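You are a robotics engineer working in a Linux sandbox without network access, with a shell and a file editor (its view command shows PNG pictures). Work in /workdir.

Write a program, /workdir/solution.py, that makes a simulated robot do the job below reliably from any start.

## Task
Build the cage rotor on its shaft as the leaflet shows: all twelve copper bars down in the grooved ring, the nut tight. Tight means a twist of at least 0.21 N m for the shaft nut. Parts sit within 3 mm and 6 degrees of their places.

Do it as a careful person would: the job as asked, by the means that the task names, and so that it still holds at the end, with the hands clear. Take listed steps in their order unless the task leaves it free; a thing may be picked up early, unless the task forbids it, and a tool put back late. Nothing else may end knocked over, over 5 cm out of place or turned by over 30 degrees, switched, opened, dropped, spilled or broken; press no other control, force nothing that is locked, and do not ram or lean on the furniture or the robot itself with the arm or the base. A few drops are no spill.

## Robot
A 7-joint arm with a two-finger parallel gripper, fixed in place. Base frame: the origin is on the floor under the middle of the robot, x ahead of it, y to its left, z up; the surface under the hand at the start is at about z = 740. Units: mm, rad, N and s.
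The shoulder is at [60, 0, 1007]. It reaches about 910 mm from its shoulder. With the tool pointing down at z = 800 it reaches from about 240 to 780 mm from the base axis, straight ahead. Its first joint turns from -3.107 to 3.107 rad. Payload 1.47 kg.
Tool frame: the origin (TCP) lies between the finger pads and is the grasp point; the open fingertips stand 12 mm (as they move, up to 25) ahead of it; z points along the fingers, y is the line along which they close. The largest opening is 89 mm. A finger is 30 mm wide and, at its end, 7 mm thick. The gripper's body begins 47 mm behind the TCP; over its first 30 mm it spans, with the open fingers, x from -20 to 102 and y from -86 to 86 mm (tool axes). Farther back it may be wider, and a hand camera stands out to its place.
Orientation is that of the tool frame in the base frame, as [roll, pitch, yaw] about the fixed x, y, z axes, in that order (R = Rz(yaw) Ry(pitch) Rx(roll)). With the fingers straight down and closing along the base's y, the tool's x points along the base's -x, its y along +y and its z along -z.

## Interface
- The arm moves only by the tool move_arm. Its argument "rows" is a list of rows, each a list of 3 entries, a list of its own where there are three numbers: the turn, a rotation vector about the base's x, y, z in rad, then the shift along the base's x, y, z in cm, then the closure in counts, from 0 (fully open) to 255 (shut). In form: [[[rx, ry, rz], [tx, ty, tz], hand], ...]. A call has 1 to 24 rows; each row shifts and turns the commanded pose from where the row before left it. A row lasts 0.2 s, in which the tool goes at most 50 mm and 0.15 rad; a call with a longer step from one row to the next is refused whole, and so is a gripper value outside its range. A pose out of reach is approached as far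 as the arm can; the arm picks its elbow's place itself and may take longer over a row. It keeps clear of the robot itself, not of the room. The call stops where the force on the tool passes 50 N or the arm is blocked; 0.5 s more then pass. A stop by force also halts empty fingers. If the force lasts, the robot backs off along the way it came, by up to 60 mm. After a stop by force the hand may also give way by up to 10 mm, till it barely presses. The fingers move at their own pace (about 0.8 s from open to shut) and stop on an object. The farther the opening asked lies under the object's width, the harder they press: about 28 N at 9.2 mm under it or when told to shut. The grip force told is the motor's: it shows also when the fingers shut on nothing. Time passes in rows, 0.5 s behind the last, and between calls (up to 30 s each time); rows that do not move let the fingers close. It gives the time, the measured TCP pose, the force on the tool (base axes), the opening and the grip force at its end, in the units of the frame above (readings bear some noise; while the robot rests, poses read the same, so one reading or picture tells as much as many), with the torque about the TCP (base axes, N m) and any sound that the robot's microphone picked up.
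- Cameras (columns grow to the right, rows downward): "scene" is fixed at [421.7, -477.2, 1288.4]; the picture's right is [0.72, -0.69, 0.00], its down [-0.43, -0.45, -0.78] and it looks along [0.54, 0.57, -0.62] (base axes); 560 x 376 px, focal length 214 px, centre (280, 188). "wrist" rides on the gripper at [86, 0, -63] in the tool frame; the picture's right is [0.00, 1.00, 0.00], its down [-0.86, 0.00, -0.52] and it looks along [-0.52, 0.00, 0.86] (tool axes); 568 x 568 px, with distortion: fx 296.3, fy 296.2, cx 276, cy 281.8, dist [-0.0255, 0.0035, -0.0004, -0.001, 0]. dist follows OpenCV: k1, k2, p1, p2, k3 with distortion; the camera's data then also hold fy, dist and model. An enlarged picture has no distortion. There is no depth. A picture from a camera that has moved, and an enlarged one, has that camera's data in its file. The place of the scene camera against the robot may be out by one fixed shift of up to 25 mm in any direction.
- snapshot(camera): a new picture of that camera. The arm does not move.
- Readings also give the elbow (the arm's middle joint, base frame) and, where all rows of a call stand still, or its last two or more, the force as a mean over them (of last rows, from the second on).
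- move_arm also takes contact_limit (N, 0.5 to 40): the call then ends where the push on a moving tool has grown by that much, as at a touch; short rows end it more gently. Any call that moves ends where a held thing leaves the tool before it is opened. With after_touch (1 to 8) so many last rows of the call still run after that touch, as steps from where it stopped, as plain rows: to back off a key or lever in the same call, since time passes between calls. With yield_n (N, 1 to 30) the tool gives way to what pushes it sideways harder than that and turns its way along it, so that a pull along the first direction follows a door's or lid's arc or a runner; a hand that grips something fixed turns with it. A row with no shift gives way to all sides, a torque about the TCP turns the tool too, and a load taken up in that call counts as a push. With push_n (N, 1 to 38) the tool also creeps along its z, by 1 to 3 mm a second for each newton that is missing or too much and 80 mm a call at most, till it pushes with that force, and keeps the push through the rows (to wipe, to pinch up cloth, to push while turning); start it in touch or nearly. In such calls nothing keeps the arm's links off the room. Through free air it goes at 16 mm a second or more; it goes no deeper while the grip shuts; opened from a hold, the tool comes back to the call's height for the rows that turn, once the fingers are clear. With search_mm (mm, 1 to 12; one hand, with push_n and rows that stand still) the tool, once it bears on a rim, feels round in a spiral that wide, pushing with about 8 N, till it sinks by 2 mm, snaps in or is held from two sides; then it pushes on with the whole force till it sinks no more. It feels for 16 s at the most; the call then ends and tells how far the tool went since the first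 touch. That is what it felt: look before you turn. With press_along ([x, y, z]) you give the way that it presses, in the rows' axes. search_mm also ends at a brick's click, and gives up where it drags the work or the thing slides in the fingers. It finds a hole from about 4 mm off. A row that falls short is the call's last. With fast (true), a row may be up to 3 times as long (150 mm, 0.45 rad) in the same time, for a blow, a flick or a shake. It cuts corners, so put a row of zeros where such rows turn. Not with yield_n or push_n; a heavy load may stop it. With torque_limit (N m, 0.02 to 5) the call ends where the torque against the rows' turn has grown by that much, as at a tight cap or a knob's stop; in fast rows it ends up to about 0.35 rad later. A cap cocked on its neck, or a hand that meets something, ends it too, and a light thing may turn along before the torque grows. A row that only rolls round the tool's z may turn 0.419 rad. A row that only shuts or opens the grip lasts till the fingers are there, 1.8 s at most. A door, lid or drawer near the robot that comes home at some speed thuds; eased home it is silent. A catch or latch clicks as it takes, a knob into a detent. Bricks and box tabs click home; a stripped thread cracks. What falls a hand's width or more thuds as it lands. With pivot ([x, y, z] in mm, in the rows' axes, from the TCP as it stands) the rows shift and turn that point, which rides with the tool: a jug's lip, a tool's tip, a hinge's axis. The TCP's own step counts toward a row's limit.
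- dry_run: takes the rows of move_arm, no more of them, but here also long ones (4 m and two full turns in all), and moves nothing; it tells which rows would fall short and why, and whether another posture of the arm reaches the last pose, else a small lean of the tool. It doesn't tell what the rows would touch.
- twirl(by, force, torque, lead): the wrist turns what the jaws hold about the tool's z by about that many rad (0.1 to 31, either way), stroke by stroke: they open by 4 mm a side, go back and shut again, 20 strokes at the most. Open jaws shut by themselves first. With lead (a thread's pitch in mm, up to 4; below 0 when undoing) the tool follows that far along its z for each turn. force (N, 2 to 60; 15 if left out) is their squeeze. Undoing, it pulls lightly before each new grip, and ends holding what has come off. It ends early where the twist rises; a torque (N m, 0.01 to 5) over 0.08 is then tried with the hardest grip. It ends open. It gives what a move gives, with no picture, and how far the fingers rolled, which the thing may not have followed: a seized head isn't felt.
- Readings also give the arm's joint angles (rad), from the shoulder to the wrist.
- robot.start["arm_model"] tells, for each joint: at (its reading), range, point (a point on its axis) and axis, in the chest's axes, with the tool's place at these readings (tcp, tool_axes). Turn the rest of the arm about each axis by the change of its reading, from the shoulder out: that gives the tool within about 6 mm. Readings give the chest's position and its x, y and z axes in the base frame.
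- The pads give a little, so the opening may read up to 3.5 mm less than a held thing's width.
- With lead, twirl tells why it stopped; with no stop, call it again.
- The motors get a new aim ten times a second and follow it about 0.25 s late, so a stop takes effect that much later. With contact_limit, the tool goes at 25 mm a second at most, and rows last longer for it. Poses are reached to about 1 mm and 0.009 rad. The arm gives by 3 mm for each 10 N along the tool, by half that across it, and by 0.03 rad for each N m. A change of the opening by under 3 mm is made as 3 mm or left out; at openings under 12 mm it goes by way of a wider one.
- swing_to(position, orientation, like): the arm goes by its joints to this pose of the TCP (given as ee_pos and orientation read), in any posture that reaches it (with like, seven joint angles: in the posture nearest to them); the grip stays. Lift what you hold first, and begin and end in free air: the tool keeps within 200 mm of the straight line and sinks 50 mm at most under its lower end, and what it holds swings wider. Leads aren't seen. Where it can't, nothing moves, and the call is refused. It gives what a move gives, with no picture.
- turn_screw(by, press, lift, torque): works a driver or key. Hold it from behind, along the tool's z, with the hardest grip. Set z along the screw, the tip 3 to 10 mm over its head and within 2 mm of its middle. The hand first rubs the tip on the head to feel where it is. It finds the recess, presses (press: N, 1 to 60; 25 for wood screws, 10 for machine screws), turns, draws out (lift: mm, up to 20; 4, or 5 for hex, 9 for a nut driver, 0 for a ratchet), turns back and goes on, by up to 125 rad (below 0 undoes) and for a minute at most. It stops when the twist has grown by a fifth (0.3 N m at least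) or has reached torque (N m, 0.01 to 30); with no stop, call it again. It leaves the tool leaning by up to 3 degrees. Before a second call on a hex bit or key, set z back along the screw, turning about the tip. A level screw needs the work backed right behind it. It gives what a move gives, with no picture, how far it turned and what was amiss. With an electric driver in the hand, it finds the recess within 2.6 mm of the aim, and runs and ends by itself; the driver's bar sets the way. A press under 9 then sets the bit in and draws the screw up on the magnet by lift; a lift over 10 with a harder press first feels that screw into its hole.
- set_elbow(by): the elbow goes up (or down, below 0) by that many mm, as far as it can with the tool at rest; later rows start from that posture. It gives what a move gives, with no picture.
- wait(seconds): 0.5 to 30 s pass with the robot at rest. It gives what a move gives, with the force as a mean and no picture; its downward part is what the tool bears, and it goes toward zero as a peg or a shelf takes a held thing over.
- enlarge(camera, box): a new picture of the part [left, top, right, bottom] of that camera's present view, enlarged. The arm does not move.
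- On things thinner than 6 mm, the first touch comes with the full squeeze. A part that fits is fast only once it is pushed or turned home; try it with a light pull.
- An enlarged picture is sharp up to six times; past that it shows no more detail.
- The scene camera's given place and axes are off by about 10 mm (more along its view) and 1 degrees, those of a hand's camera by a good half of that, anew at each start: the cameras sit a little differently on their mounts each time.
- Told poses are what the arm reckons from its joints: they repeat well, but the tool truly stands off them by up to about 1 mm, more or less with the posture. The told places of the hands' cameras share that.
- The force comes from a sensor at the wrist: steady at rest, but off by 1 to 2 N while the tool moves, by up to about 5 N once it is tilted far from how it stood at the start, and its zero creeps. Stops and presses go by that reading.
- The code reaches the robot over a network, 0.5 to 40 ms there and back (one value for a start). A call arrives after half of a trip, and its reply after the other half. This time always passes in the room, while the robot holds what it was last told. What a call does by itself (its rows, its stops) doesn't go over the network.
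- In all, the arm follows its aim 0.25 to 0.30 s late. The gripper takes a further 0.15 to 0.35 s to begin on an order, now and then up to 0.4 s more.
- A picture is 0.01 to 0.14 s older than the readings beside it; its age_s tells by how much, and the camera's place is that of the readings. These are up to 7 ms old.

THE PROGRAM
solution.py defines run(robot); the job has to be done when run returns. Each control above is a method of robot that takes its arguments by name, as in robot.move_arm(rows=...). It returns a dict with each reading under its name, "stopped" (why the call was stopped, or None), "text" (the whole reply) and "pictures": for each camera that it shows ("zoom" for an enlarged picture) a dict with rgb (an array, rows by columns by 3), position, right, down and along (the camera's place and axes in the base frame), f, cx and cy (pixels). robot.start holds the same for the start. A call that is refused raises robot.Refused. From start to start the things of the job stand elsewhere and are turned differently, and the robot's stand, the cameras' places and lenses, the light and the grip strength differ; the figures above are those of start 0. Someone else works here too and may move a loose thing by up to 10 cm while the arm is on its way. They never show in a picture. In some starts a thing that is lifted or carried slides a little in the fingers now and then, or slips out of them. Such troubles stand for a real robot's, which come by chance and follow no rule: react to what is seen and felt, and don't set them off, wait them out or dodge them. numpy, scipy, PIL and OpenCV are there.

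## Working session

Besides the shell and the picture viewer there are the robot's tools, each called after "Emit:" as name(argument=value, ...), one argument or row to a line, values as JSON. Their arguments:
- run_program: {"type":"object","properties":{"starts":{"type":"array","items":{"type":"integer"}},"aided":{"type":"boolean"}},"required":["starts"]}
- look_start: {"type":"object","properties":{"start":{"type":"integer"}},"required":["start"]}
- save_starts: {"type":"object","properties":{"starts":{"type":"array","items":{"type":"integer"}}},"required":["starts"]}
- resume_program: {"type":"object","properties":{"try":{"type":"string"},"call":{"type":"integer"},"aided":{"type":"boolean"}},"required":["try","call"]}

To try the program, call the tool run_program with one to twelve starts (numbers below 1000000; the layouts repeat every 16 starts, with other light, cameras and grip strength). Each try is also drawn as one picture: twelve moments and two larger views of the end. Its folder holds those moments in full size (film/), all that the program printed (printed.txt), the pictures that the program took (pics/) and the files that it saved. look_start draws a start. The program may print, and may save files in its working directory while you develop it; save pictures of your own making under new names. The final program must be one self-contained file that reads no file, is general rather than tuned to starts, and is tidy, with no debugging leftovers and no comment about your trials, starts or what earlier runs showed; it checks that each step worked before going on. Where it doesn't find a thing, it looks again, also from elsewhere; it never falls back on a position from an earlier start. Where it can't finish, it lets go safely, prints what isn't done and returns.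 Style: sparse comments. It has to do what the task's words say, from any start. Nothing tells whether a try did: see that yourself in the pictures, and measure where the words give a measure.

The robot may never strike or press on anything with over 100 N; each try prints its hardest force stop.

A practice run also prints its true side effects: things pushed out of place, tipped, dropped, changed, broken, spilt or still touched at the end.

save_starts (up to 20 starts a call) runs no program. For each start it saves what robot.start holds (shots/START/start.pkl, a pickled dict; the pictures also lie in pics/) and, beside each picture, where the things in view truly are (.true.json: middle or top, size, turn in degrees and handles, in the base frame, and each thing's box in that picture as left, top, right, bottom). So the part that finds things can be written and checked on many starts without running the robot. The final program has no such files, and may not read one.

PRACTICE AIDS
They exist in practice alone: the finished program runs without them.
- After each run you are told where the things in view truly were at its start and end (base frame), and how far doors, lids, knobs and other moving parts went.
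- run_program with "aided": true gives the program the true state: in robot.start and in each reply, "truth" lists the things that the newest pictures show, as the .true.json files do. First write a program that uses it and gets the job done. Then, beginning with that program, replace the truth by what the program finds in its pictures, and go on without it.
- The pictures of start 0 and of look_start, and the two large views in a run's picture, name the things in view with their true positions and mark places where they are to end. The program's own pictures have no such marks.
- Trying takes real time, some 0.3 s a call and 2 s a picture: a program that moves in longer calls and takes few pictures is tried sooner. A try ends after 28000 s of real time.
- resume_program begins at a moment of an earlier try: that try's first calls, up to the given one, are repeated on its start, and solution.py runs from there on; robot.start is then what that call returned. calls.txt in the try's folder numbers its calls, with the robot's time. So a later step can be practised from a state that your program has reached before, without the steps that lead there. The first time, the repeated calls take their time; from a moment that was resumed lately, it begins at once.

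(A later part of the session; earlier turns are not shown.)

```bash
cd /workdir; cat src/e_room.py src/f_job.py
```

```text
# ---------------------------------------------------------------- room for the hand

def block(*spans):
    axes = [np.linspace(low, high, int((high - low) / 10) + 2) for low, high in spans]
    return np.stack(np.meshgrid(*axes), axis=-1).reshape(-1, 3)


def hand_points(opening):
    """Points that fill the hand, in the tool's frame."""
    half, tip = opening / 2, finger_tip(opening)
    finger = np.vstack([block((-15, 15), (half, half + 7), (tip - 14, tip)),
                        block((-15, 15), (half, half + 13), (tip - 32, tip - 14)),
                        block((-17, 17), (half, half + 24), (tip - 48, tip - 32)),
                        block((-19, 19), (half, 58 + 0.65 * half), (-65, tip - 55))])
    body = [block((-20, 20), (-50, 50), (-55, -47)), block((-35, 35), (-52, 52), (-95, -80)),
            block((-62, -30), (-22, 22), (-95, -77)), block((35, 70), (-15, 15), (-95, -85)),
            block((70, 102), (-22, 22), (-85, -47)), block((-62, 50), (-55, 55), (-150, -145))]
    return np.vstack([finger, finger * [1, -1, 1], *body])


def part_points(kind):
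    heights = np.linspace(-kind.height / 2, kind.height / 2, int(kind.height / 10) + 2)
    return np.vstack([circle(r, z, count=int(r / 1.5) + 3)[:, :3] for z in heights for r in (kind.radius, kind.bore / 2)])


def outside(side, top):
    return np.where((side > 0) & (top > 0), np.hypot(side, top), np.maximum(side, top))


def from_post(points, middle, radius, top):
    return outside(np.linalg.norm(points[..., :2] - middle[:2], axis=-1) - radius, points[..., 2] - top)


def from_box(points, pose, half, top):
    local = np.abs(carry(inverse(pose), points)[..., :2]) - half
    return outside(outside(local[..., 0], local[..., 1]), points[..., 2] - top)


class Bench:
    """What is known to stand on the table."""

    def __init__(self):
        self.fixture = self.rack = self.leaflet = None
        self.rotor_top = CHUCK_TOP
        self.loose = []
        self.stock = set()
        self.doubt = False

    @property
    def shaft(self):
        return self.fixture[:3, 3] * [1, 1, 0]

    def rack_hole(self, index):
        return carry(self.rack, RACK_HOLES[index])

    def near_shaft(self, place):
        offset = place[:2] - self.shaft[:2]
        return offset[0] > -200 and abs(offset[1]) < 400

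    def headroom(self, points):
        """How far the points have to be raised to clear the shaft and the rotor."""
        radii = np.linalg.norm((points - self.shaft)[:, :2], axis=1)
        floor = np.select([radii < 8.5, radii < 10, radii < 31], [SHAFT_TOP + 3, THREAD_TOP + 1, self.rotor_top + 2], CHUCK_TOP)
        return (floor - points[:, 2]).max()

    def from_leaflet(self, points):
        local = carry(inverse(self.leaflet), points)
        return outside(0.3 * local[..., 2] - 0.95 * local[..., 0], np.maximum(abs(local[..., 1]) - 215, local[..., 2] - 320))

    def distance(self, points, but=None):
        """The least distance from the points to anything but the table and the thing or rack hole named."""
        gaps = [from_post(points, self.shaft, 8.5, SHAFT_TOP), from_post(points, self.shaft, 33, CHUCK_TOP),
                from_post(points, self.shaft, 29, self.rotor_top), from_box(points, self.fixture, (55, 65), PLATE_TOP + 6)]
        if self.leaflet is not None:
            gaps.append(self.from_leaflet(points))
        low = points[points[..., 2] < TABLE + 110]
        if len(low):
            gaps += [from_post(low, t.place, t.kind.radius, t.place[2] + t.kind.height / 2)
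                     for t in self.loose if t is not but]
            if self.rack is not None:
                gaps.append(from_box(low, self.rack, RACK_HALF, RACK_TOP))
                gaps += [from_post(low, self.rack_hole(i), 3, TABLE + 80) for i in self.stock if i != but]
        return min(gap.min() for gap in gaps)

    def room(self, q, points, but=None):
        return self.distance(carry(frame_of(q), points), but)

    def route(self, start, goal, points):
        """The lowest way from one stance to another that keeps the points clear."""
        needed = min(18, self.room(start, points), self.room(goal, points)) - 1
        hang = max(q[2] - carry(frame_of(q), points)[:, 2].min() for q in (start, goal))
        for height in np.arange(TABLE + 88 + hang, 1200, 20):
            corners = [start, *(np.r_[q[:2], max(q[2], height), q[3:]] for q in (start, goal)), goal]
            way = [start, *(pulled_in(q) for q in stepped(corners, 45, 0.145)[:-1]), goal]
            if all(self.room(q, points) >= needed for q in stepped(way, 15, 0.1)):
                break
        return way[1:]


# ---------------------------------------------------------------- handling

BAR_GRIP, BAR_ASIDE = 19.0, 7.0
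STIFFNESS = 6.7
DITHER = [[0, 0, 0], [0.7, 0, 0.02], [-0.7, 0, -0.02], [0, 0.8, 0.05], [0, -0.8, -0.05], [1.5, 0, 0.09], [-1.5, 0, -0.09]]


class Lost(Failed):
    """A thing isn't where it was last seen, or has left the hand."""


def ring_grasp(thing, yaw, tilt):
    """The stance that takes a flat ring by its rim, with the pads' lowest corner just off the table."""
    kind = thing.kind
    tip, gap = finger_tip(2 * kind.radius), 1.5 if tilt else 4.0 if kind is COLLAR else 2.0
    corner = tip * np.sin(tilt) - 15 * np.cos(tilt)
    ahead = corner + min(15 * np.cos(tilt), 0.25 * kind.height / max(np.tan(tilt), 1e-6))
    rise = gap - kind.height / 2 + tip * np.cos(tilt) + 15 * np.sin(tilt)
    return stance(thing.place - ahead * heading(yaw) + rise * Z, yaw, tilt)


def gripping(point, held_at, yaw, tilt):
    """The stance that has the point at a given place in the tool's frame."""
    q = stance(point, yaw, tilt)
    return shifted(q, -frame_of(q)[:3, :3] @ held_at)


class Hand:
    """Moves about the bench, looks at things, takes them and puts them down."""

    def __init__(self, robot):
        self.robot, self.arm, self.bench = robot, Arm(robot), Bench()
        self.held = None
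        self.key = self.holes = 0.0

    # ------------------------------------------------------------ moving

    def load(self):
        points = hand_points(self.arm.opening)
        return np.vstack([points, carry(self.held.pose, part_points(self.held.kind))]) if self.held else points

    def check_hold(self):
        if self.held and abs(self.arm.opening - 2 * self.held.kind.radius + 0.5) > 3.5:
            kind, self.held = self.held.kind, None
            raise Lost(f'the {kind.name} is not in the hand')

    def go(self, *goals, **options):
        done = self.arm.move(*goals, **options)
        self.check_hold()
        return done

    def feel(self, *goals, limit=8, step=5):
        """Goes truly through the stances, slowly, and stops at a touch."""
        return self.go(*(goal - self.arm.drift for goal in goals), step=step, contact_limit=limit, rest=1)

    def travel(self, goal):
        for _ in range(3):
            if self.go(*self.bench.route(self.arm.aim, goal, self.load()), rest=1):
                return
        raise Failed('the arm cannot get there')

    def rise(self, by):
        self.go(*(pulled_in(q) for q in stepped([self.arm.aim, shifted(self.arm.aim, by * Z)], 45, 1)), rest=1)

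    def rise_to(self, height):
        """Goes up till all of the hand and its load is over that height."""
        missing = height - carry(frame_of(self.arm.aim), self.load())[:, 2].min()
        if missing > 0:
            self.rise(missing)

    def holding(self, pose):
        """The stance that puts the held part at the pose."""
        return stance_of(pose @ inverse(self.held.pose))

    def shut_on(self, thing):
        pose = inverse(frame_of(self.arm.aim + self.arm.drift)) @ thing.pose
        pose[1, 3] = 0
        self.arm.grip(2 * thing.kind.radius - 11)
        self.held = Thing(thing.kind, pose)
        self.check_hold()

    def let_go(self):
        width, self.held = 2 * self.held.kind.radius, None
        self.arm.grip(width + 9)

    # ------------------------------------------------------------ looking round

    def overview(self, turn, radius):
        views = []
        for angle in sorted(np.array([0.38, -0.15, -0.68]) + turn, key=lambda a: a * np.sign(-self.arm.aim[1])):
            goal = stance(np.r_[SHOULDER[:2], 1100] + radius * heading(angle), angle, 0.62)
            if self.bench.fixture is None:
                self.arm.move(goal, rest=1)
            else:
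                self.travel(goal)
            views += [self.arm.picture(box) for box in ((0, 0, 0.58, 0.58), (0.42, 0, 1, 0.58), (0.25, 0.35, 0.75, 0.85))]
        return views

    def find_fixture(self, views):
        found = [entry for view in views for entry in fixtures_in(view)]
        if not found:
            raise Lost('the fixture was not found')
        pose = max(found, key=lambda entry: entry[0])[1]
        fixture = upright(np.r_[pose[:2, 3], TABLE], bearing(pose[:, 0]))
        shaft, sights = fixture[:3, 3] * [1, 1, 0], []
        side = np.sign(self.arm.aim[3] - azimuth(shaft)) or 1
        for turn, back, up in ((2.6, 0, 60), (1.3, 30, 60), (0, 0, 75), (0, 40, 60), (-1.3, -10, 85), (-2.6, 40, 60)):
            yaw = azimuth(shaft) + side * turn
            self.arm.move(pulled_in(stance(shaft + (SHAFT_TOP + up) * Z + back * heading(yaw), yaw)), rest=1)
            sights.append(self.arm.look([shaft + SHAFT_TOP * Z, shaft + PLATE_TOP * Z], np.array([[30], [75]])))
        self.bench.fixture = calibrate(sights, fixture)
        if self.bench.fixture is None:
            self.arm.mount[:] = 0
            raise Lost('the shaft could not be measured')
        self.key = self.holes = key_bearing(sights, self.bench.fixture)
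        log('key at', np.degrees(self.key))  #D

    def take_stock(self, views):
        bench = self.bench
        if bench.leaflet is None:
            bench.leaflet = leaflet_in(views, bench.shaft)
        racks = [entry for view in views for entry in racks_in(view)]
        if racks:
            pose = max(racks, key=lambda entry: entry[0])[1]
            bench.rack = upright(np.r_[pose[:2, 3], RACK_TOP], bearing(pose[:, 0]))
            bench.stock = {i for i in range(12) if stands_in(views, bench.rack_hole(i))}
        bench.loose = []
        things = [thing for view in views for thing in flat_parts(view)]
        bench.loose = distinct([t for t in things if t.score > 0.75 and bench.distance(t.place[None]) > 8])
        log('rack', bench.rack[:3, 3], bench.stock, 'loose', [(t.kind.name[:5], t.place[:2].round(1).tolist(), round(t.score, 2)) for t in bench.loose])  #D

    def survey(self, enough):
        """Looks over the table, and again from elsewhere till enough() holds."""
        for turn, radius in ((0, 380), (0.25, 460), (-0.27, 300), (0.6, 340), (-0.55, 440)):
            views = self.overview(turn, radius)
            try:
                if self.bench.fixture is None:
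                    self.find_fixture(views)
            except Lost:
                continue
            self.take_stock(views)
            if enough():
                return True
        return False

    def lying(self, kind):
        return [thing for thing in self.bench.loose if thing.kind is kind]

    # ------------------------------------------------------------ looking closely

    def look_at_flat(self, thing):
        """Corrects a flat part's pose from close by."""
        kind = thing.kind
        view = self.arm.look(thing.place, kind.radius + 16)
        seen = fit_flat(view, kind, thing.place, 8)
        if seen.score > 0.6:
            seen = judged(view, kind, refine(view, part_shape(kind), seen.pose, MOVE_TURN, 0.4))
        log('flat', kind.name, seen.place, seen.place - thing.place, seen.score)  #D
        if seen.score < 0.7:
            raise Lost(f'the {kind.name} is not where it was')
        thing.pose = upright(np.r_[seen.place[:2], thing.place[2]], bearing(seen.pose[:, 0]))
        if kind is PACK:
            marks = keyway_marks(view, seen.pose)
            log('   keyway', np.sort(marks)[::-1][:3])  #D
            thing.pose = thing.pose @ upright([0, 0, 0], HOLE_ANGLES[marks.argmax()])

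    def look_in_hand(self):
        """Corrects the held part's pose in the hand."""
        kind = self.held.kind
        if kind is BAR:
            view = self.arm.look(carry(self.arm.tool @ self.held.pose, [37 * Z, -42 * Z]), 9)
            seen = fit_held_bar(view, self.held.pose)
        else:
            view = self.arm.look(carry(self.arm.tool, self.held.place), kind.radius + 10)
            seen = fit_held_ring(view, kind, self.held.pose)
        pose = inverse(view.tool) @ seen.pose
        log('in hand', kind.name, seen.score, pose[:3, 3], pose[:3, 3] - self.held.place, np.degrees(turn_of(pose[:3, :3] @ self.held.pose[:3, :3].T)))  #D
        if seen.score > 0.55:
            self.held.pose = pose

    # ------------------------------------------------------------ rings on the table

    def seat_yaw(self, thing, grasp):
        """The tool's yaw at the shaft, counted from its easiest, for a part taken with this grasp."""
        if thing.kind is not PACK:
            return 0.0
        return wrap(grasp[3] + self.key - bearing(thing.pose[:, 0]) - azimuth(self.bench.shaft))

    def choose_grasp(self, thing):
        """The stance and opening with the most room, upright where the arm reaches that far."""
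        width, options = 2 * thing.kind.radius, []
        hands = {slack: hand_points(width + slack) for slack in (16, 8)}
        for tilt in np.radians([0, 12, 20, 28, 34, 40, 46, 52]):
            for turn in np.arange(-2.8, 2.81, 0.14):
                q = ring_grasp(thing, azimuth(thing.place) + turn, tilt)
                if not (reachable(q, 10) and reachable(shifted(q, 30 * Z), 10)):
                    continue
                cost = 0.6 * abs(turn) + 0.4 * abs(self.seat_yaw(thing, q)) + (8 + 4 * tilt if tilt else 0)
                if not tilt and abs(self.seat_yaw(thing, q)) > 2.7:
                    continue
                for slack, points in hands.items():
                    room = self.bench.room(q, points, thing)
                    options.append((cost + 2 * (slack < 10) + max(0, 8 - room) + 30 * (room < 1), room, q, width + slack))
            if options and min(option[0] for option in options) < 8 + 4 * tilt:
                break
        best = min(options, key=lambda option: option[0], default=None)
        if best is None or best[1] < 0:
            raise Failed(f'there is no way to take the {thing.kind.name}')
        log('grasp', thing.kind.name, *best)  #D
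        return best[2:]

    def pick(self, thing):
        grasp, opening = self.choose_grasp(thing)
        self.arm.closure = closure_for(opening)
        self.travel(pulled_in(shifted(grasp, 90 * Z)))
        self.look_at_flat(thing)
        grasp, opening = self.choose_grasp(thing)
        self.arm.closure = closure_for(opening)
        self.travel(pulled_in(shifted(grasp, 50 * Z)))
        if not self.feel(shifted(grasp, 30 * Z), grasp):
            raise Lost(f'something is in the way of the {thing.kind.name}')
        self.look_at_flat(thing)
        grasp = ring_grasp(thing, grasp[3], norm(grasp[4:]))
        if norm((grasp - self.arm.aim - self.arm.drift)[:3]) > 1.5:
            self.feel(grasp)
        self.bench.loose.remove(thing)
        self.shut_on(thing)
        self.rise(30)
        return grasp

    def set_down(self):
        """Puts the held ring on a free spot within easy reach."""
        kind, here, spots = self.held.kind, self.arm.aim, []
        lying = frame_of(here) @ self.held.pose
        level = rotation(swing(lying[:3, 2], Z)) @ lying[:3, :3]
        for radius, angle in itertools.product(np.arange(340, 660, 25), np.arange(-0.9, 0.7, 0.06)):
            place = np.r_[SHOULDER[:2], TABLE + kind.height / 2] + radius * heading(angle)
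            room = self.bench.distance(np.array([place, place + 60 * Z]))
            if room > kind.radius + 25 and self.bench.near_shaft(place):
                spots.append((norm(place[:2] - here[:2]) + 6 * max(0, 110 - room), angle, place))
        for _, angle, place in sorted(spots, key=lambda spot: spot[0]):
            pose = frame(place, rotation((angle - here[3]) * Z) @ level)
            q = self.holding(pose)
            if reachable(q) and self.bench.room(q, hand_points(2 * kind.radius + 10)) > 12:
                break
        else:
            raise Failed('there is no free spot on the table')
        self.travel(shifted(q, 25 * Z))
        self.feel(shifted(q, -2 * Z), limit=4, step=3)
        self.let_go()
        self.bench.loose.append(Thing(kind, pose))
        self.rise(40)
        return self.bench.loose[-1]

    def take_ring(self, kind):
        """Takes a part of the kind with the tool upright, by way of a nearer spot if need be."""
        if not self.lying(kind) and not self.survey(lambda: self.lying(kind)):
            raise Failed(f'no {kind.name} was found')
        thing = min(self.lying(kind), key=lambda t: norm(t.place[:2] - SHOULDER[:2]) + 2000 * (1 - t.score))
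        for _ in range(3):
            if norm(self.pick(thing)[4:]) < 0.01:
                return
            thing = self.set_down()
        raise Failed(f'the {kind.name} cannot be taken from above')

    # ------------------------------------------------------------ bars in the rack

    def bar_grasp(self, top, index, near_yaw):
        points, options = hand_points(17), []
        for tilt in np.radians([0, 7, 14, 21, 28, 35]):
            for turn in np.arange(-2.8, 2.81, 0.1):
                q = gripping(top, [-BAR_ASIDE, 0, finger_tip(6) - BAR_GRIP], azimuth(top) + turn, tilt)
                if reachable(q) and reachable(shifted(q, 40 * Z)):
                    room = self.bench.room(q, points, index)
                    options.append((abs(q[3] - near_yaw) + 30 * tilt + 3 * max(0, 5 - room), q))
            if options and min(option[0] for option in options) < 6 + 30 * tilt:
                break
        if not options:
            raise Failed('a bar stands out of reach')
        return min(options, key=lambda option: option[0])[1]

    def take_from_rack(self, near_yaw):
        bench = self.bench
        index = min(bench.stock, key=lambda i: norm(bench.rack_hole(i)[:2] - SHOULDER[:2]))
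        top = bench.rack_hole(index) + (BAR_IN_RACK + BAR.height - RACK_TOP) * Z
        grasp = self.bar_grasp(top, index, near_yaw)
        self.arm.closure = closure_for(17)
        self.travel(shifted(grasp, 38 * Z))
        bar = fit_standing_bar(self.arm.look([top, top - 50 * Z], 10), top, RACK_TOP, grid((0, 6, 0.5), (1, 6, 0.5)), SLIDE)
        log('bar', index, bar.place + 37 * Z - top, bar.score, grasp[3:])  #D
        if bar.score < 0.65:
            raise Lost('a bar is not where it was')
        grasp = shifted(grasp, bar.place + 37 * Z - top)
        if not self.feel(shifted(grasp, 25 * Z), grasp, limit=6):
            raise Lost('something is in the way of a bar')
        bench.stock.discard(index)
        self.shut_on(bar)
        self.rise(40)

    # ------------------------------------------------------------ feeding parts in

    def feed(self, wanted, entry, lowest):
        """Lowers the held part from the entry to lowest(); wanted(height) is the stance that has its underside there."""
        self.travel(wanted(entry + 18))
        self.look_in_hand()
        self.go(wanted(entry + 4) - self.arm.drift, rest=1)
        free, deepest, tries = self.arm.force, np.inf, 0
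        while tries < len(DITHER):
            if self.held.kind is not BAR or deepest > entry - 2:
                self.look_in_hand()
            else:
                self.arm.picture((0.4, 0.4, 0.6, 0.6))
            floor, (along, across, turn) = lowest(), DITHER[tries]
            bottom = floor + (self.arm.aim + self.arm.drift - wanted(floor))[2]
            give = (self.arm.force - free) * [1, 1, 0] / STIFFNESS
            aside = np.r_[give + rotation(self.arm.aim[3] * Z) @ [along, across, 0], turn * bool(self.held.kind.hole), 0, 0]
            log('   feed from', bottom, 'to', floor, 'fix', (wanted(bottom) - self.arm.aim - self.arm.drift) * LEVERS, 'aside', aside)  #D
            self.feel(wanted(bottom) + aside, wanted(floor) + aside, step=4)
            bottom = floor + (self.arm.aim + self.arm.drift - wanted(floor))[2]
            if bottom < floor + 2:
                return True
            log('TOUCH at', bottom, self.arm.force - free)  #D
            tries, deepest = 0 if bottom < deepest - 3 and deepest < np.inf else tries + 1, min(deepest, bottom)
            self.rise(3)
        return False
```

```bash
cd /workdir; cat src/g_build.py src/z_run.py; cat dev/off.py dev/s.py dev/m.py dev/resume.py; ls runs dev
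```

```text
# ---------------------------------------------------------------- the job

TIGHT = 0.32


class Job(Hand):
    def __init__(self, robot):
        super().__init__(robot)
        self.empty = set(range(12))
        self.done = 0

    def recover(self, trouble):
        """Gets clear after a surprise; what was known of the loose things no longer counts."""
        print(f'{trouble}; looking again')
        log('LOST', trouble)  #D
        self.rise_to(SHAFT_TOP + 10)
        self.bench.doubt = True

    def refresh(self, enough):
        if self.bench.doubt or not enough():
            self.bench.doubt = False
            return self.survey(enough)
        return True

    # ------------------------------------------------------------ rings

    def over_shaft(self, bottom):
        """The stance that holds the ring level on the shaft's axis, turned to fit, its underside at that height."""
        kind = self.held.kind
        easiest = frame_of(stance([0, 0, 0], azimuth(self.bench.shaft))) @ self.held.pose
        yaw = bearing(easiest[:, 0])
        if kind.hole:
            yaw += wrap(self.holes - yaw, 2 * np.pi if kind is PACK else np.pi / 6)
        return self.holding(upright(self.bench.shaft + (bottom + kind.height / 2) * Z, yaw))

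    def release_height(self, seat):
        """How low the held ring can be taken before the hand meets the shaft or the rotor."""
        points = carry(frame_of(self.over_shaft(seat)), hand_points(2 * self.held.kind.radius + 2))
        return seat + max(0.3, self.bench.headroom(points))

    def look_on_shaft(self, kind, seat):
        """The ring of that kind on the shaft, on its seat or higher; None if there is none."""
        shaft, height = self.bench.shaft, seat + kind.height / 2
        if norm((self.arm.aim[:3] - shaft)[:2]) > 15:
            self.travel(stance(shaft + (SHAFT_TOP + 45) * Z, azimuth(shaft)))
        view = self.arm.look([shaft + height * Z, shaft + (height + 12) * Z], kind.radius + 8)
        seen = fit_on_shaft(view, kind, upright(shaft + height * Z, self.holes), 3)
        if seen.score < 0.75:
            self.travel(stance(shaft + (SHAFT_TOP + 70) * Z, azimuth(shaft)))
            view = self.arm.look([shaft + height * Z, shaft + (SHAFT_TOP + 10) * Z], kind.radius + 10)
            seen = fit_on_shaft(view, kind, upright(shaft + height * Z, self.holes), SHAFT_TOP - seat)
        log('on shaft', kind.name, seen.score, seen.place - shaft - height * Z, np.degrees(wrap(bearing(seen.pose[:, 0]) - self.holes, np.pi / 6)))  #D
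        return seen if seen.score > 0.7 else None

    def take_back(self, thing):
        """Takes a ring that hangs too high off the shaft again."""
        yaw = azimuth(self.bench.shaft)
        grasp = ring_grasp(thing, yaw, 0)
        self.arm.closure = closure_for(2 * thing.kind.radius + 16)
        self.travel(np.r_[grasp[:2], SHAFT_TOP + 45, grasp[3:]])
        self.feel(grasp)
        self.shut_on(thing)
        self.rise_to(SHAFT_TOP + 8)
        self.set_down()

    def mount(self, kind, seat):
        for _ in range(6):
            try:
                self.refresh(lambda: self.lying(kind))
                self.take_ring(kind)
                if not self.feed(self.over_shaft, SHAFT_TOP, lambda: self.release_height(seat)):
                    self.rise_to(SHAFT_TOP + 8)
                    self.set_down()
                    continue
                self.let_go()
                self.rise_to(SHAFT_TOP + 18)
            except Lost as trouble:
                self.recover(trouble)
            seen = self.look_on_shaft(kind, seat)
            if seen is None:
                self.bench.doubt = True
            elif seen.place[2] - kind.height / 2 < seat + 2.5:
                self.bench.rotor_top = max(self.bench.rotor_top, seat + kind.height)
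                if kind is PACK:
                    self.holes += wrap(bearing(seen.pose[:, 0]) - self.holes, np.pi / 6) / 2
                return
            else:
                self.take_back(seen)
        raise Failed(f'the {kind.name} would not go on')

    # ------------------------------------------------------------ bars

    def hole(self, index):
        return self.bench.shaft + HOLE_CIRCLE * heading(self.holes + HOLE_ANGLES[index])

    def hole_yaw(self, index):
        easiest = azimuth(self.bench.shaft)
        return easiest + np.clip(wrap(self.holes + HOLE_ANGLES[index] - easiest), -2.7, 2.7)

    def bar_over(self, place, yaw, bottom):
        """The stance that stands the held bar upright at the place, the tool's x toward yaw."""
        along = self.held.pose[:3, 2]
        q = stance(place, yaw, np.arctan2(along[0], -along[2]))
        return shifted(q, bottom * Z - frame_of(q)[:3, :3] @ carry(self.held.pose, -37 * Z))

    def bar_release(self, place, yaw):
        points = carry(frame_of(self.bar_over(place, yaw, BAR_SEAT)), hand_points(10))
        return BAR_SEAT + max(0.3, self.bench.headroom(points))

    def choose_hole(self, preferred):
        """The empty hole and yaw at which the held bar goes deepest."""
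        options = []
        for index, turn in itertools.product(self.empty, np.arange(-3, 3.1, 0.25)):
            yaw = self.hole_yaw(index) + turn
            if all(reachable(self.bar_over(self.hole(index), yaw, z), 4) for z in (BAR_SEAT, STACK_TOP + 18)):
                cost = self.bar_release(self.hole(index), yaw) + 4 * abs(turn) + 2 * (index != preferred)
                options.append((cost, index, yaw))
        if not options:
            raise Failed('the bar cannot be brought over a hole')
        log('hole', *min(options))  #D
        return min(options)[1:]

    def over_hole(self, index, tips):
        return gripping(self.hole(index) + tips * Z, [-BAR_ASIDE, 0, finger_tip(6)], self.hole_yaw(index), 0)

    def bar_top_in(self, index):
        """How high the bar in that hole stands; None if the hole is empty."""
        top = self.hole(index) + (BAR_SEAT + BAR.height) * Z
        for tips, reach in ((SHAFT_TOP + 15, 4), (SHAFT_TOP + 45, 62)):
            self.travel(self.over_hole(index, tips))
            view = self.arm.look([top - 12 * Z, top + reach * Z], 10)
            bar = fit_standing_bar(view, top + (reach / 2 - 1) * Z, STACK_TOP, grid((2, reach / 2 + 1, 0.4)), [1, 2])
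            log('bar in hole', index, bar.score, bar.place[2] + 37 - top[2])  #D
            if bar.score > 0.6:
                return bar.place[2] + BAR.height / 2
        return None

    def settle_bar(self, index):
        """Sees that the hole holds a bar, and pushes it down to the groove if it stands high."""
        home = BAR_SEAT + BAR.height
        for limit in (8, 14, 20, None):
            top = self.bar_top_in(index)
            if top is None:
                return False
            if top < home + 2.5:
                self.empty.discard(index)
                return True
            if limit:
                self.arm.grip(0)
                self.travel(self.over_hole(index, top + 6))
                self.feel(self.over_hole(index, home + 0.3), limit=limit, step=3)
                self.rise_to(SHAFT_TOP + 15)
        raise Failed('a bar would not go down')

    def add_bar(self):
        for _ in range(6):
            index = min(self.empty, key=self.hole_yaw)
            try:
                if not self.refresh(lambda: self.bench.stock):
                    raise Failed('no further bar was found')
                self.take_from_rack(self.hole_yaw(index))
                index, yaw = self.choose_hole(index)
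                place = self.hole(index)
                if not self.feed(lambda z: self.bar_over(place, yaw, z), STACK_TOP, lambda: self.bar_release(place, yaw)):
                    raise Failed('a bar would not go in')
                self.let_go()
                self.rise_to(SHAFT_TOP + 15)
            except Lost as trouble:
                self.recover(trouble)
            if self.settle_bar(index):
                self.bench.rotor_top = BAR_SEAT + BAR.height
                return
            self.bench.doubt = True
        raise Failed('a bar could not be put in')

    # ------------------------------------------------------------ the nut

    def twirl(self, by, lead):
        self.arm.settle(self.robot.twirl(by=by, force=20, torque=TIGHT, lead=lead))
        self.arm.calls += 1  #D
        log(f'  #{self.arm.calls} twirl', self.arm.reply['time'], self.arm.aim, self.arm.reply['fingers rolled'], self.arm.reply['stopped'], self.arm.reply['text'][-200:].split('strokes')[-1])  #D
        self.arm.closure = closure_for(self.arm.opening)
        return 'twist' in (self.arm.reply['stopped'] or ''), abs(self.arm.reply['fingers rolled'])

    def tighten(self):
        shaft, seat = self.bench.shaft, STACK_TOP + COLLAR.height
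        for _ in range(6):
            self.arm.closure = closure_for(2 * NUT.radius + 10)
            self.travel(stance(shaft + (SHAFT_TOP + 45) * Z, azimuth(shaft)))
            nut = self.look_on_shaft(NUT, seat)
            if nut is None:
                raise Failed('the nut is not on the shaft')
            bottom = max(seat, nut.place[2] - NUT.height / 2)
            grasp = stance(shaft + (bottom + 0.5 + finger_tip(2 * NUT.radius)) * Z, azimuth(shaft))
            self.feel(shifted(grasp, 15 * Z), grasp)
            self.arm.picture((0.4, 0.4, 0.6, 0.6))
            self.feel(grasp)
            tight, rolled = self.twirl(24, THREAD_PITCH)
            if tight and bottom > seat + 2 + rolled * THREAD_PITCH / (2 * np.pi):
                self.twirl(-rolled - 2, -THREAD_PITCH)
                tight = False
            self.rise_to(SHAFT_TOP + 18)
            if tight and rolled < 0.2:
                return
        raise Failed('the nut did not come tight')

    # ------------------------------------------------------------ the whole

    def begin(self):
        self.arm.home()
        if not self.survey(lambda: self.lying(GROOVED)):
            raise Failed('the fixture or the grooved ring was not found')

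    def steps(self):
        yield 'finding the parts', self.begin
        yield 'the grooved ring', lambda: self.mount(GROOVED, CHUCK_TOP)
        for i in range(4):
            yield f'pack {i + 1}', lambda i=i: self.mount(PACK, SHOULDER_TOP + i * PACK.height)
        for i in range(12):
            yield f'bar {i + 1}', self.add_bar
        yield 'the drilled ring', lambda: self.mount(DRILLED, STACK_TOP)
        yield 'the collar', lambda: self.mount(COLLAR, STACK_TOP)
        yield 'setting the nut on', lambda: self.mount(NUT, NUT_START)
        yield 'tightening the nut', self.tighten

    def build(self):
        steps = list(self.steps())
        try:
            for _, step in steps[self.done:]:
                checkpoint(self)  #D
                step()
                self.done += 1
            print('The rotor is built and the nut is tight.')
        except (Failed, self.robot.Refused) as trouble:
            print(f'Stopped: {trouble}. Not done: {", ".join(name for name, _ in steps[self.done:])}.')
            log('STOPPED', trouble)  #D
        self.rise_to(SHAFT_TOP + 60)


def checkpoint(job):  #D
    import pickle  #D
    def plain(v):  #D
        if isinstance(v, Kind): return ('KIND', v.name)  #D
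        if isinstance(v, (Thing, Bench, Arm)): return ('OBJ', type(v).__name__, {k: plain(x) for k, x in vars(v).items() if k not in ('robot', 'reply')})  #D
        if isinstance(v, list): return [plain(x) for x in v]  #D
        if isinstance(v, dict): return {k: (x[..., :0] if k == 'rgb' else plain(x)) for k, x in v.items()}  #D
        return v  #D
    log('=== STEP', job.done, 'after call', job.arm.calls)  #D
    pickle.dump({k: plain(v) for k, v in vars(job).items() if k != 'robot'}, open(f'state_{job.arm.calls}.pkl', 'wb'))  #D
#D
#D
def run(robot):
    Job(robot).build()
import json, glob, time, sys, numpy as np, cv2
import sol
from sol import *
np.set_printoptions(precision=2,suppress=True,linewidth=200)
sol.log=lambda *w: print(*[round(float(x),3) if isinstance(x,(float,np.floating)) else x for x in w])
def pic(f):
    c=json.load(open(f[:-4]+'.json')); c['rgb']=cv2.imread(f)[...,::-1]; return c
def zooms(run): return sorted(glob.glob(f'/workdir/runs/{run}/pics/*zoom.png'),key=lambda f:int(f.split('/')[-1].split('_')[0]))
def bycall(run):
    import re
    L=open(f'/workdir/runs/{run}/log.txt').read()
    return dict(zip([int(x) for x in re.findall(r'#(\d+) pic',L)],zooms(run)))
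def mount_of(run):
    import re
    l=[l for l in open(f'/workdir/runs/{run}/log.txt') if l.startswith('mount')][-1]
    v=[np.array(x.split(),float) for x in re.findall(r'\[([^\]]*)\]',l)[:3]]
    return np.r_[v[0],v[1]/100],v[2]
def overlay(view,items,s=1):
    im=cv2.resize(np.ascontiguousarray(view.rgb[...,::-1]).astype(np.uint8),None,fx=s,fy=s,interpolation=cv2.INTER_CUBIC)
    for shape,pose in items:
        for c in curves_at(view,shape,pose):
            for u in view.project(placed(c,pose)[0]): cv2.circle(im,tuple(int(x) for x in np.clip(((u+0.5)*s-0.5)*16,-1e5,1e5)),10,(0,255,0),-1,cv2.LINE_AA,4)
    return im
from off import *
import pickle,re
def state(run):
    f=sorted(glob.glob(f'/workdir/runs/{run}/state_*.pkl'),key=lambda f:int(f[:-4].split('_')[-1]))[1]
    st=pickle.load(open(f,'rb')); return st['arm'][2]['camera'],st['arm'][2]['mount'],st['bench'][2]['fixture'][:3,3]*[1,1,0],st['holes']
def view(run,n):
    cam,m,_,_=state(run); v=View(pic(bycall(run)[n]),m); v.tool=v.told@inverse(cam); return v
if __name__=='__main__':
  for run,grip,aside in (('008_start0',14,5),('010_start1',19,7),('010_start2',19,7)):
    L=open(f'/workdir/runs/{run}/log.txt').read().split('\n')
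    ns=[int(re.search(r'#(\d+)',L[i-1]).group(1)) for i,l in enumerate(L) if l.startswith(('bar in hand','in hand copper'))]
    held=frame([-aside,0,finger_tip(6)-grip+37],np.diag([1.,-1,-1]))
    for n in ns[::1 if run=='010_start1' else 3]:
        v=view(run,n); t=time.time(); s=fit_held(v,BAR,held); c=inverse(v.tool)@s.pose
        print(run,n,round(s.score,2),carry(c,37*Z)-carry(held,37*Z),carry(c,-37*Z)-carry(held,-37*Z),round(time.time()-t,1))
  run='010_start11'; v=view(run,42); shaft=state(run)[2]
  t=time.time(); s=fit_on_shaft(v,GROOVED,upright(shaft+789*Z),107); print(s.score,s.place,np.degrees(tilt_of(s.pose)),time.time()-t)
  run='008_start0'; shaft,holes=state(run)[2:]
  for n,kind,seat in ((41,GROOVED,784),(59,PACK,794),(131,PACK,836),(334,DRILLED,850),(361,COLLAR,850),(41,PACK,794),(59,PACK,808),(104,PACK,836),(317,DRILLED,850),(334,COLLAR,850),(361,NUT,875)):
    v=view(run,n); w=upright(shaft+(seat+kind.height/2)*Z,holes); out=[]
    for reach in (3,SHAFT_TOP-seat):
        t=time.time(); s=fit_on_shaft(v,kind,w,reach); out+=[round(s.score,2),s.place-w[:3,3],round(time.time()-t,1)]
    print(n,kind.name,*out)
import sys, cv2, numpy as np, glob
# montage: m.py out cols size files...
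out, cols, size = sys.argv[1], int(sys.argv[2]), int(sys.argv[3])
ims=[]
for f in sys.argv[4:]:
    x=cv2.imread(f); s=size/max(x.shape[:2]); x=cv2.resize(x,None,fx=s,fy=s,interpolation=cv2.INTER_AREA if s<1 else cv2.INTER_CUBIC)
    y=np.zeros((size,size,3),np.uint8); y[:x.shape[0],:x.shape[1]]=x[:size,:size]
    cv2.putText(y,f.split('/')[-1][:-4],(3,14),0,0.5,(0,255,255),1); ims.append(y)
while len(ims)%cols: ims.append(np.zeros_like(ims[0]))
cv2.imwrite(out,np.vstack([np.hstack(ims[i:i+cols]) for i in range(0,len(ims),cols)]))
# resume.py RUN CALL [body.py] : builds solution.py that goes on from that checkpoint
import sys, base64, subprocess
run, call = sys.argv[1:3]
blob = base64.b64encode(open(f'/workdir/runs/{run}/state_{call}.pkl','rb').read()).decode()
body = open(sys.argv[3]).read() if len(sys.argv) > 3 else "def body(job):\n    job.build()\n"
open('/workdir/dev/_r.py','w').write(f'''
{body}

def run(robot):
    import pickle, base64
    def back(v):
        if isinstance(v, tuple) and v and isinstance(v[0], str) and v[0] == 'KIND':
            return next(k for k in (GROOVED, PACK, BAR, DRILLED, COLLAR, NUT) if k.name == v[1])
        if isinstance(v, tuple) and v and isinstance(v[0], str) and v[0] == 'OBJ':
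            o = object.__new__(globals()[v[1]]); o.__dict__.update({{k: back(x) for k, x in v[2].items()}}); return o
        if isinstance(v, list): return [back(x) for x in v]
        if isinstance(v, dict): return {{k: back(x) for k, x in v.items()}}
        return v
    job = object.__new__(Job)
    job.__dict__.update(back(pickle.loads(base64.b64decode("{blob}"))))
    job.robot = job.arm.robot = robot
    job.arm.reply = robot.start
    if 'ee_pos' not in robot.start: job.arm.reply = robot.wait(seconds=0.5); job.arm.calls += 1
    body(job)
''')
subprocess.run(['python3','/workdir/build.py','/workdir/dev/_r.py'])
dev:
_r.py
b.py
b2.py
base0.py
f_job_v2.txt
g1.py
g2.py
g3.py
g4.py
geo0.py
he0.npy
k.py
m.py
o1.py
off.py
r.py
resume.py
s.py
sol.py
t1.py

runs:
002_start0
003_start0
004_start0
005_start0
005_start12
005_start4
005_start9
006_start0
007_start0
008_start0
009_start0
010_start1
010_start11
010_start2
```

```bash
cd /workdir; ls runs/010_start2 runs/010_start2/film | head -80; nproc; free -g; cat runs/010_start2/printed.txt
```

```text
runs/010_start2:
calls.txt
film
film.png
log.txt
pics
printed.txt
solution.py
state_0.pkl
state_112.pkl
state_138.pkl
state_153.pkl
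state_167.pkl
state_181.pkl
state_195.pkl
state_215.pkl
state_235.pkl
state_249.pkl
state_25.pkl
state_263.pkl
state_280.pkl
state_294.pkl
state_308.pkl
state_322.pkl
state_337.pkl
state_352.pkl
state_367.pkl
state_62.pkl
state_78.pkl
state_96.pkl

runs/010_start2/film:
00_0s.png
01_31s.png
02_96s.png
03_120s.png
04_159s.png
05_201s.png
06_242s.png
07_303s.png
08_375s.png
09_463s.png
10_667s.png
11_873s.png
2
               total        used        free      shared  buff/cache   available
Mem:               3           0           3           0           0           3
Swap:              0           0           0
the grooved ring is not where it was; looking again
Stopped: the nut did not come tight. Not done: tightening the nut.
```

View /workdir/start0/pics/000_scene.png

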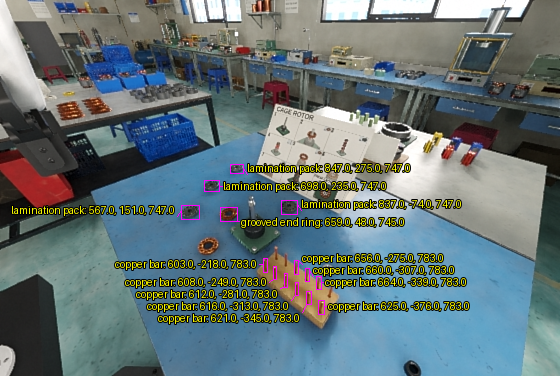

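```bash
cd /workdir; grep -n "=== STEP 6" -A75 runs/010_start1/log.txt | cut -c1-230 | head -130
```

```text
166:=== STEP 6 after call 101
167-  #102 t175 mv [ 555.86 -307.17  863.68   -3.35    0.      0.  ] err [-0.16  3.27  0.32] F [-0.4 -0.2  0.3] op 18.0 0.1
168-  #103 pic drift [ 0.13  3.58  0.58  0.1  -0.27  0.39]
169-bar 9 [ 0.47 -0.15  0.  ] 0.917 [-3.35  0.    0.  ]
170-  #104 t177 mv [ 556.2  -310.89  825.1    -3.35    0.     -0.  ] err [0.1  3.39 0.6 ] F [-0.2 -0.3  0.2] op 18.0 0.1
171-  #105 t178 mv [ 556.2  -310.89  825.1    -3.35    0.     -0.  ] err [0.1  3.49 0.6 ] F [-0.2 -0.1  0.5] op 5.9 26.6
172-  #106 t179 mv [ 556.2  -310.89  865.1    -3.35    0.     -0.  ] err [-0.1   3.19  1.3 ] F [-0.1 -0.3  0. ] op 5.9 27.5
173-hole 797.179 0 -2.927
174-  #107 t182 mv [ 595.39 -131.71  947.68   -2.93    0.      0.  ] err [0.21 3.71 0.82] F [-0.3 -0.2 -0.1] op 5.9 26.5
175-  #108 pic drift [ 0.01  3.94  0.86 -0.16 -0.71 -0.38]
176-in hand copper bar 0.872 [-7.15  0.03 43.02] [-0.15  0.03  0.33] [ 0.15  0.99 -0.  ]
177-  #109 t183 mv [ 594.48 -135.77  933.03   -2.93    0.01   -0.01] err [-0.08  2.97  0.37] F [-0.4 -0.4  0. ] op 5.9 26.9
178-  #110 pic drift [-0.15  3.39  0.64 -0.49 -0.3  -0.19]
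179-in hand copper bar 0.872 [-7.15 -0.   43.05] [ 0.   -0.03  0.03] [-0.07  0.1   0.  ]
180-   feed from 853.768 to 796.955 fix [ 0.09  0.52  0.    0.17 -0.18 -0.18] aside [0. 0. 0. 0. 0. 0.]
181-  #111 t187 mv [ 594.58 -135.25  876.22   -2.92    0.01   -0.02] err [0.62 3.05 0.68] F [ 0.1 -0.2  0. ] op 5.9 26.8
182-  #112 t188 mv [ 594.58 -135.25  876.22   -2.92    0.01   -0.02] err [0.62 3.05 0.68] F [-0.4 -0.2  0.2] op 16.0 0.1
183-  #113 t190 mv [ 594.58 -135.25  931.31   -2.92    0.01   -0.02] err [ 0.02  3.85 -0.11] F [-0.5 -0.4  0.1] op 16.0 0.2
184-  #114 t191 mv [ 595.39 -131.71  930.68   -2.93    0.      0.  ] err [0.11 3.11 0.22] F [-0.5 -0.3  0. ] op 16.0 0.1
185-  #115 pic drift [-0.17  3.33  0.25 -0.46 -0.63 -0.47]
186-bar in hole 0 0.917 0.162
187-=== STEP 7 after call 115
188-  #116 t193 mv [ 539.77 -339.7   863.68   -2.5     0.      0.  ] err [-0.47  2.7  -0.38] F [-0.2 -0.1 -0.1] op 16.0 0.0
189-  #117 pic drift [-0.4   3.07 -0.32 -0.43 -0.08 -0.23]
190-bar 8 [0.16 0.17 0.  ] 0.972 [-2.5 -0.   0. ]
191-  #118 t195 mv [ 540.34 -342.61  826.     -2.5     0.      0.  ] err [ 0.06  3.01 -0.3 ] F [-0.4 -0.4  0.1] op 16.0 0.0
192-  #119 t197 mv [ 540.34 -342.61  826.     -2.5     0.      0.  ] err [ 0.06  3.11 -0.4 ] F [-0.3 -0.3  0.3] op 5.9 26.6
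193-  #120 t198 mv [ 540.34 -342.61  866.     -2.5     0.      0.  ] err [-0.64  2.61  0.4 ] F [-0.3 -0.3  0.2] op 5.9 26.6
194-hole 809.179 1 -2.627
195-  #121 t200 mv [ 599.05 -144.94  947.68   -2.63    0.      0.  ] err [-0.85  2.94  0.12] F [-0.3 -0.4  0.3] op 5.9 27.2
196-  #122 pic drift [-1.06  3.08  0.08 -0.29 -0.6  -0.36]
197-in hand copper bar 0.844 [-8.57 -0.14 44.48] [-1.57 -0.14  1.79] [-0.07  1.96 -0.  ]
198-  #123 t202 mv [ 597.38 -149.46  935.08   -2.62    0.02   -0.03] err [-0.48  2.76  0.12] F [-0.4 -0.5  0. ] op 5.9 27.2
199-  #124 pic drift [-0.79  2.9   0.12 -0.59 -0.77 -0.16]
200-in hand copper bar 0.844 [-8.41 -0.11 44.32] [ 0.16  0.03 -0.15] [ 0.02 -0.1   0.  ]
201-   feed from 854.175 to 807.58 fix [-0.05  0.29  0.    0.15  0.04 -0.02] aside [0. 0. 0. 0. 0. 0.]
202-  #125 t206 mv [ 597.34 -149.17  888.48   -2.62    0.02   -0.03] err [0.66 3.97 0.12] F [2.3 0.7 2.1] op 5.9 26.7
203-  #126 t207 mv [ 597.34 -149.17  888.48   -2.62    0.02   -0.03] err [-0.64  2.97  0.12] F [-0.2 -0.3  0.2] op 16.0 0.1
204-  #127 t208 mv [ 597.34 -149.17  931.61   -2.62    0.02   -0.03] err [-0.54  2.27  0.39] F [-0.6 -0.1  0.1] op 16.0 0.0
205-  #128 t209 mv [ 599.05 -144.94  930.68   -2.63    0.      0.  ] err [-0.05  2.54 -0.08] F [-0.2 -0.3  0. ] op 16.0 0.0
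206-  #129 pic drift [-0.48  2.48 -0.29 -0.44 -0.42 -0.69]
207-bar in hole 1 0.944 0.177
208-=== STEP 8 after call 129
209-  #130 t211 mv [ 576.51 -287.76  863.68   -2.1     0.      0.  ] err [-0.81  2.56 -0.68] F [-0.4 -0.2  0. ] op 16.0 0.0
210-  #131 pic drift [-1.01  2.53 -0.7  -0.21 -0.09 -0.47]
211-bar 10 [-1.72 -1.4   0.  ] 0.5 [-2.1 -0.   0. ]
212-LOST a bar is not where it was
213-  #132 t213 mv [ 576.51 -287.76  925.99   -2.1     0.      0.  ] err [-0.61  2.76 -0.29] F [-0.1  0.   0. ] op 16.0 0.0
214-  #133 t214 mv [ 609.76 -155.83  930.68   -2.1     0.      0.  ] err [-0.26  3.13  0.02] F [-0.4 -0.2  0.1] op 16.0 0.1
215-  #134 pic drift [-0.71  3.39  0.11 -0.23 -0.27 -0.56]
216-bar in hole 2 0.06 4.172
217-  #135 t215 mv [ 609.76 -155.83  960.68   -2.1     0.      0.  ] err [-0.16  2.53  0.32] F [-0.4 -0.4  0.4] op 16.0 0.1
218-  #136 pic drift [-0.74  2.69  0.45 -0.27 -0.26 -0.62]
219-bar in hole 2 0.153 37.327
220-  #137 t219 mv [ 355.48 -238.94 1100.     -0.68   -0.39   -0.48] err [-1.18  3.34 -0.1 ] F [-0.7 -0.1  0.7] op 16.0 0.0
221-  #138 pic drift [-1.75  2.85 -0.16  0.06  0.3  -0.62]
222-  #139 pic drift [-1.84  2.78 -0.15  0.01  0.3  -0.61]
223-  #140 pic drift [-1.85  2.8  -0.25 -0.01  0.31 -0.59]
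224-  #141 t222 mv [ 435.73  -56.79 1100.     -0.15   -0.09   -0.61] err [-0.73  3.89  0.  ] F [-0.4 -0.2  0.2] op 16.0 0.2
225-  #142 pic drift [-1.11  3.39 -0.02 -0.07  0.3   0.08]
226-  #143 pic drift [-1.08  3.24  0.08 -0.09  0.32  0.06]
227-  #144 pic drift [-1.06  3.4   0.07 -0.14  0.35  0.04]
228-  #145 t224 mv [ 412.89  140.95 1100.      0.38    0.23   -0.58] err [-0.59  4.45  0.4 ] F [-0.1 -0.2  0.3] op 16.0 0.1
229-  #146 pic drift [-0.81  3.94  0.42 -0.21  0.18  0.  ]
230-  #147 pic drift [-0.72  3.88  0.41 -0.24  0.21 -0.  ]
231-  #148 pic drift [-0.73  3.81  0.41 -0.25  0.23  0.  ]
232-rack [ 572.69 -333.96  770.  ] {0, 1, 2, 3, 4, 5, 6, 7, 10, 11} loose [('drill', [505.3, 107.0], 1.0), ('shaft', [697.7, -236.6], 1.0), ('space', [677.5, -484.6], 0.97)]
233-  #149 t242 mv [ 576.58 -287.74  863.68   -2.1     0.      0.  ] err [-1.88  3.64  0.72] F [-0.2 -0.4  0.3] op 16.0 0.0
234-  #150 pic drift [-2.4   3.52  0.71  0.03  0.08 -0.42]
235-bar 10 [-0.88  0.15  0.  ] 0.911 [-2.1 -0.   0. ]
236-  #151 t245 mv [ 578.09 -291.1   824.98   -2.1    -0.      0.  ] err [-1.49  3.7   0.82] F [-0.3 -0.4  0.2] op 16.0 0.1
237-  #152 t246 mv [ 578.09 -291.1   824.98   -2.1    -0.      0.  ] err [-1.59  3.7   0.82] F [-0.5 -0.3  0.2] op 5.9 27.1
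238-  #153 t247 mv [ 578.09 -291.1   864.98   -2.1    -0.      0.  ] err [-1.79  3.4   1.62] F [-0.3 -0.1 -0.2] op 5.9 27.0
239-hole 809.179 2 -2.103
240-  #154 t250 mv [ 609.76 -155.83  947.68   -2.1     0.      0.  ] err [-1.76  3.93  1.22] F [-0.5 -0.1  0. ] op 5.9 27.1
241-  #155 pic drift [-2.36  4.24  1.62 -0.18  0.08 -0.21]
```

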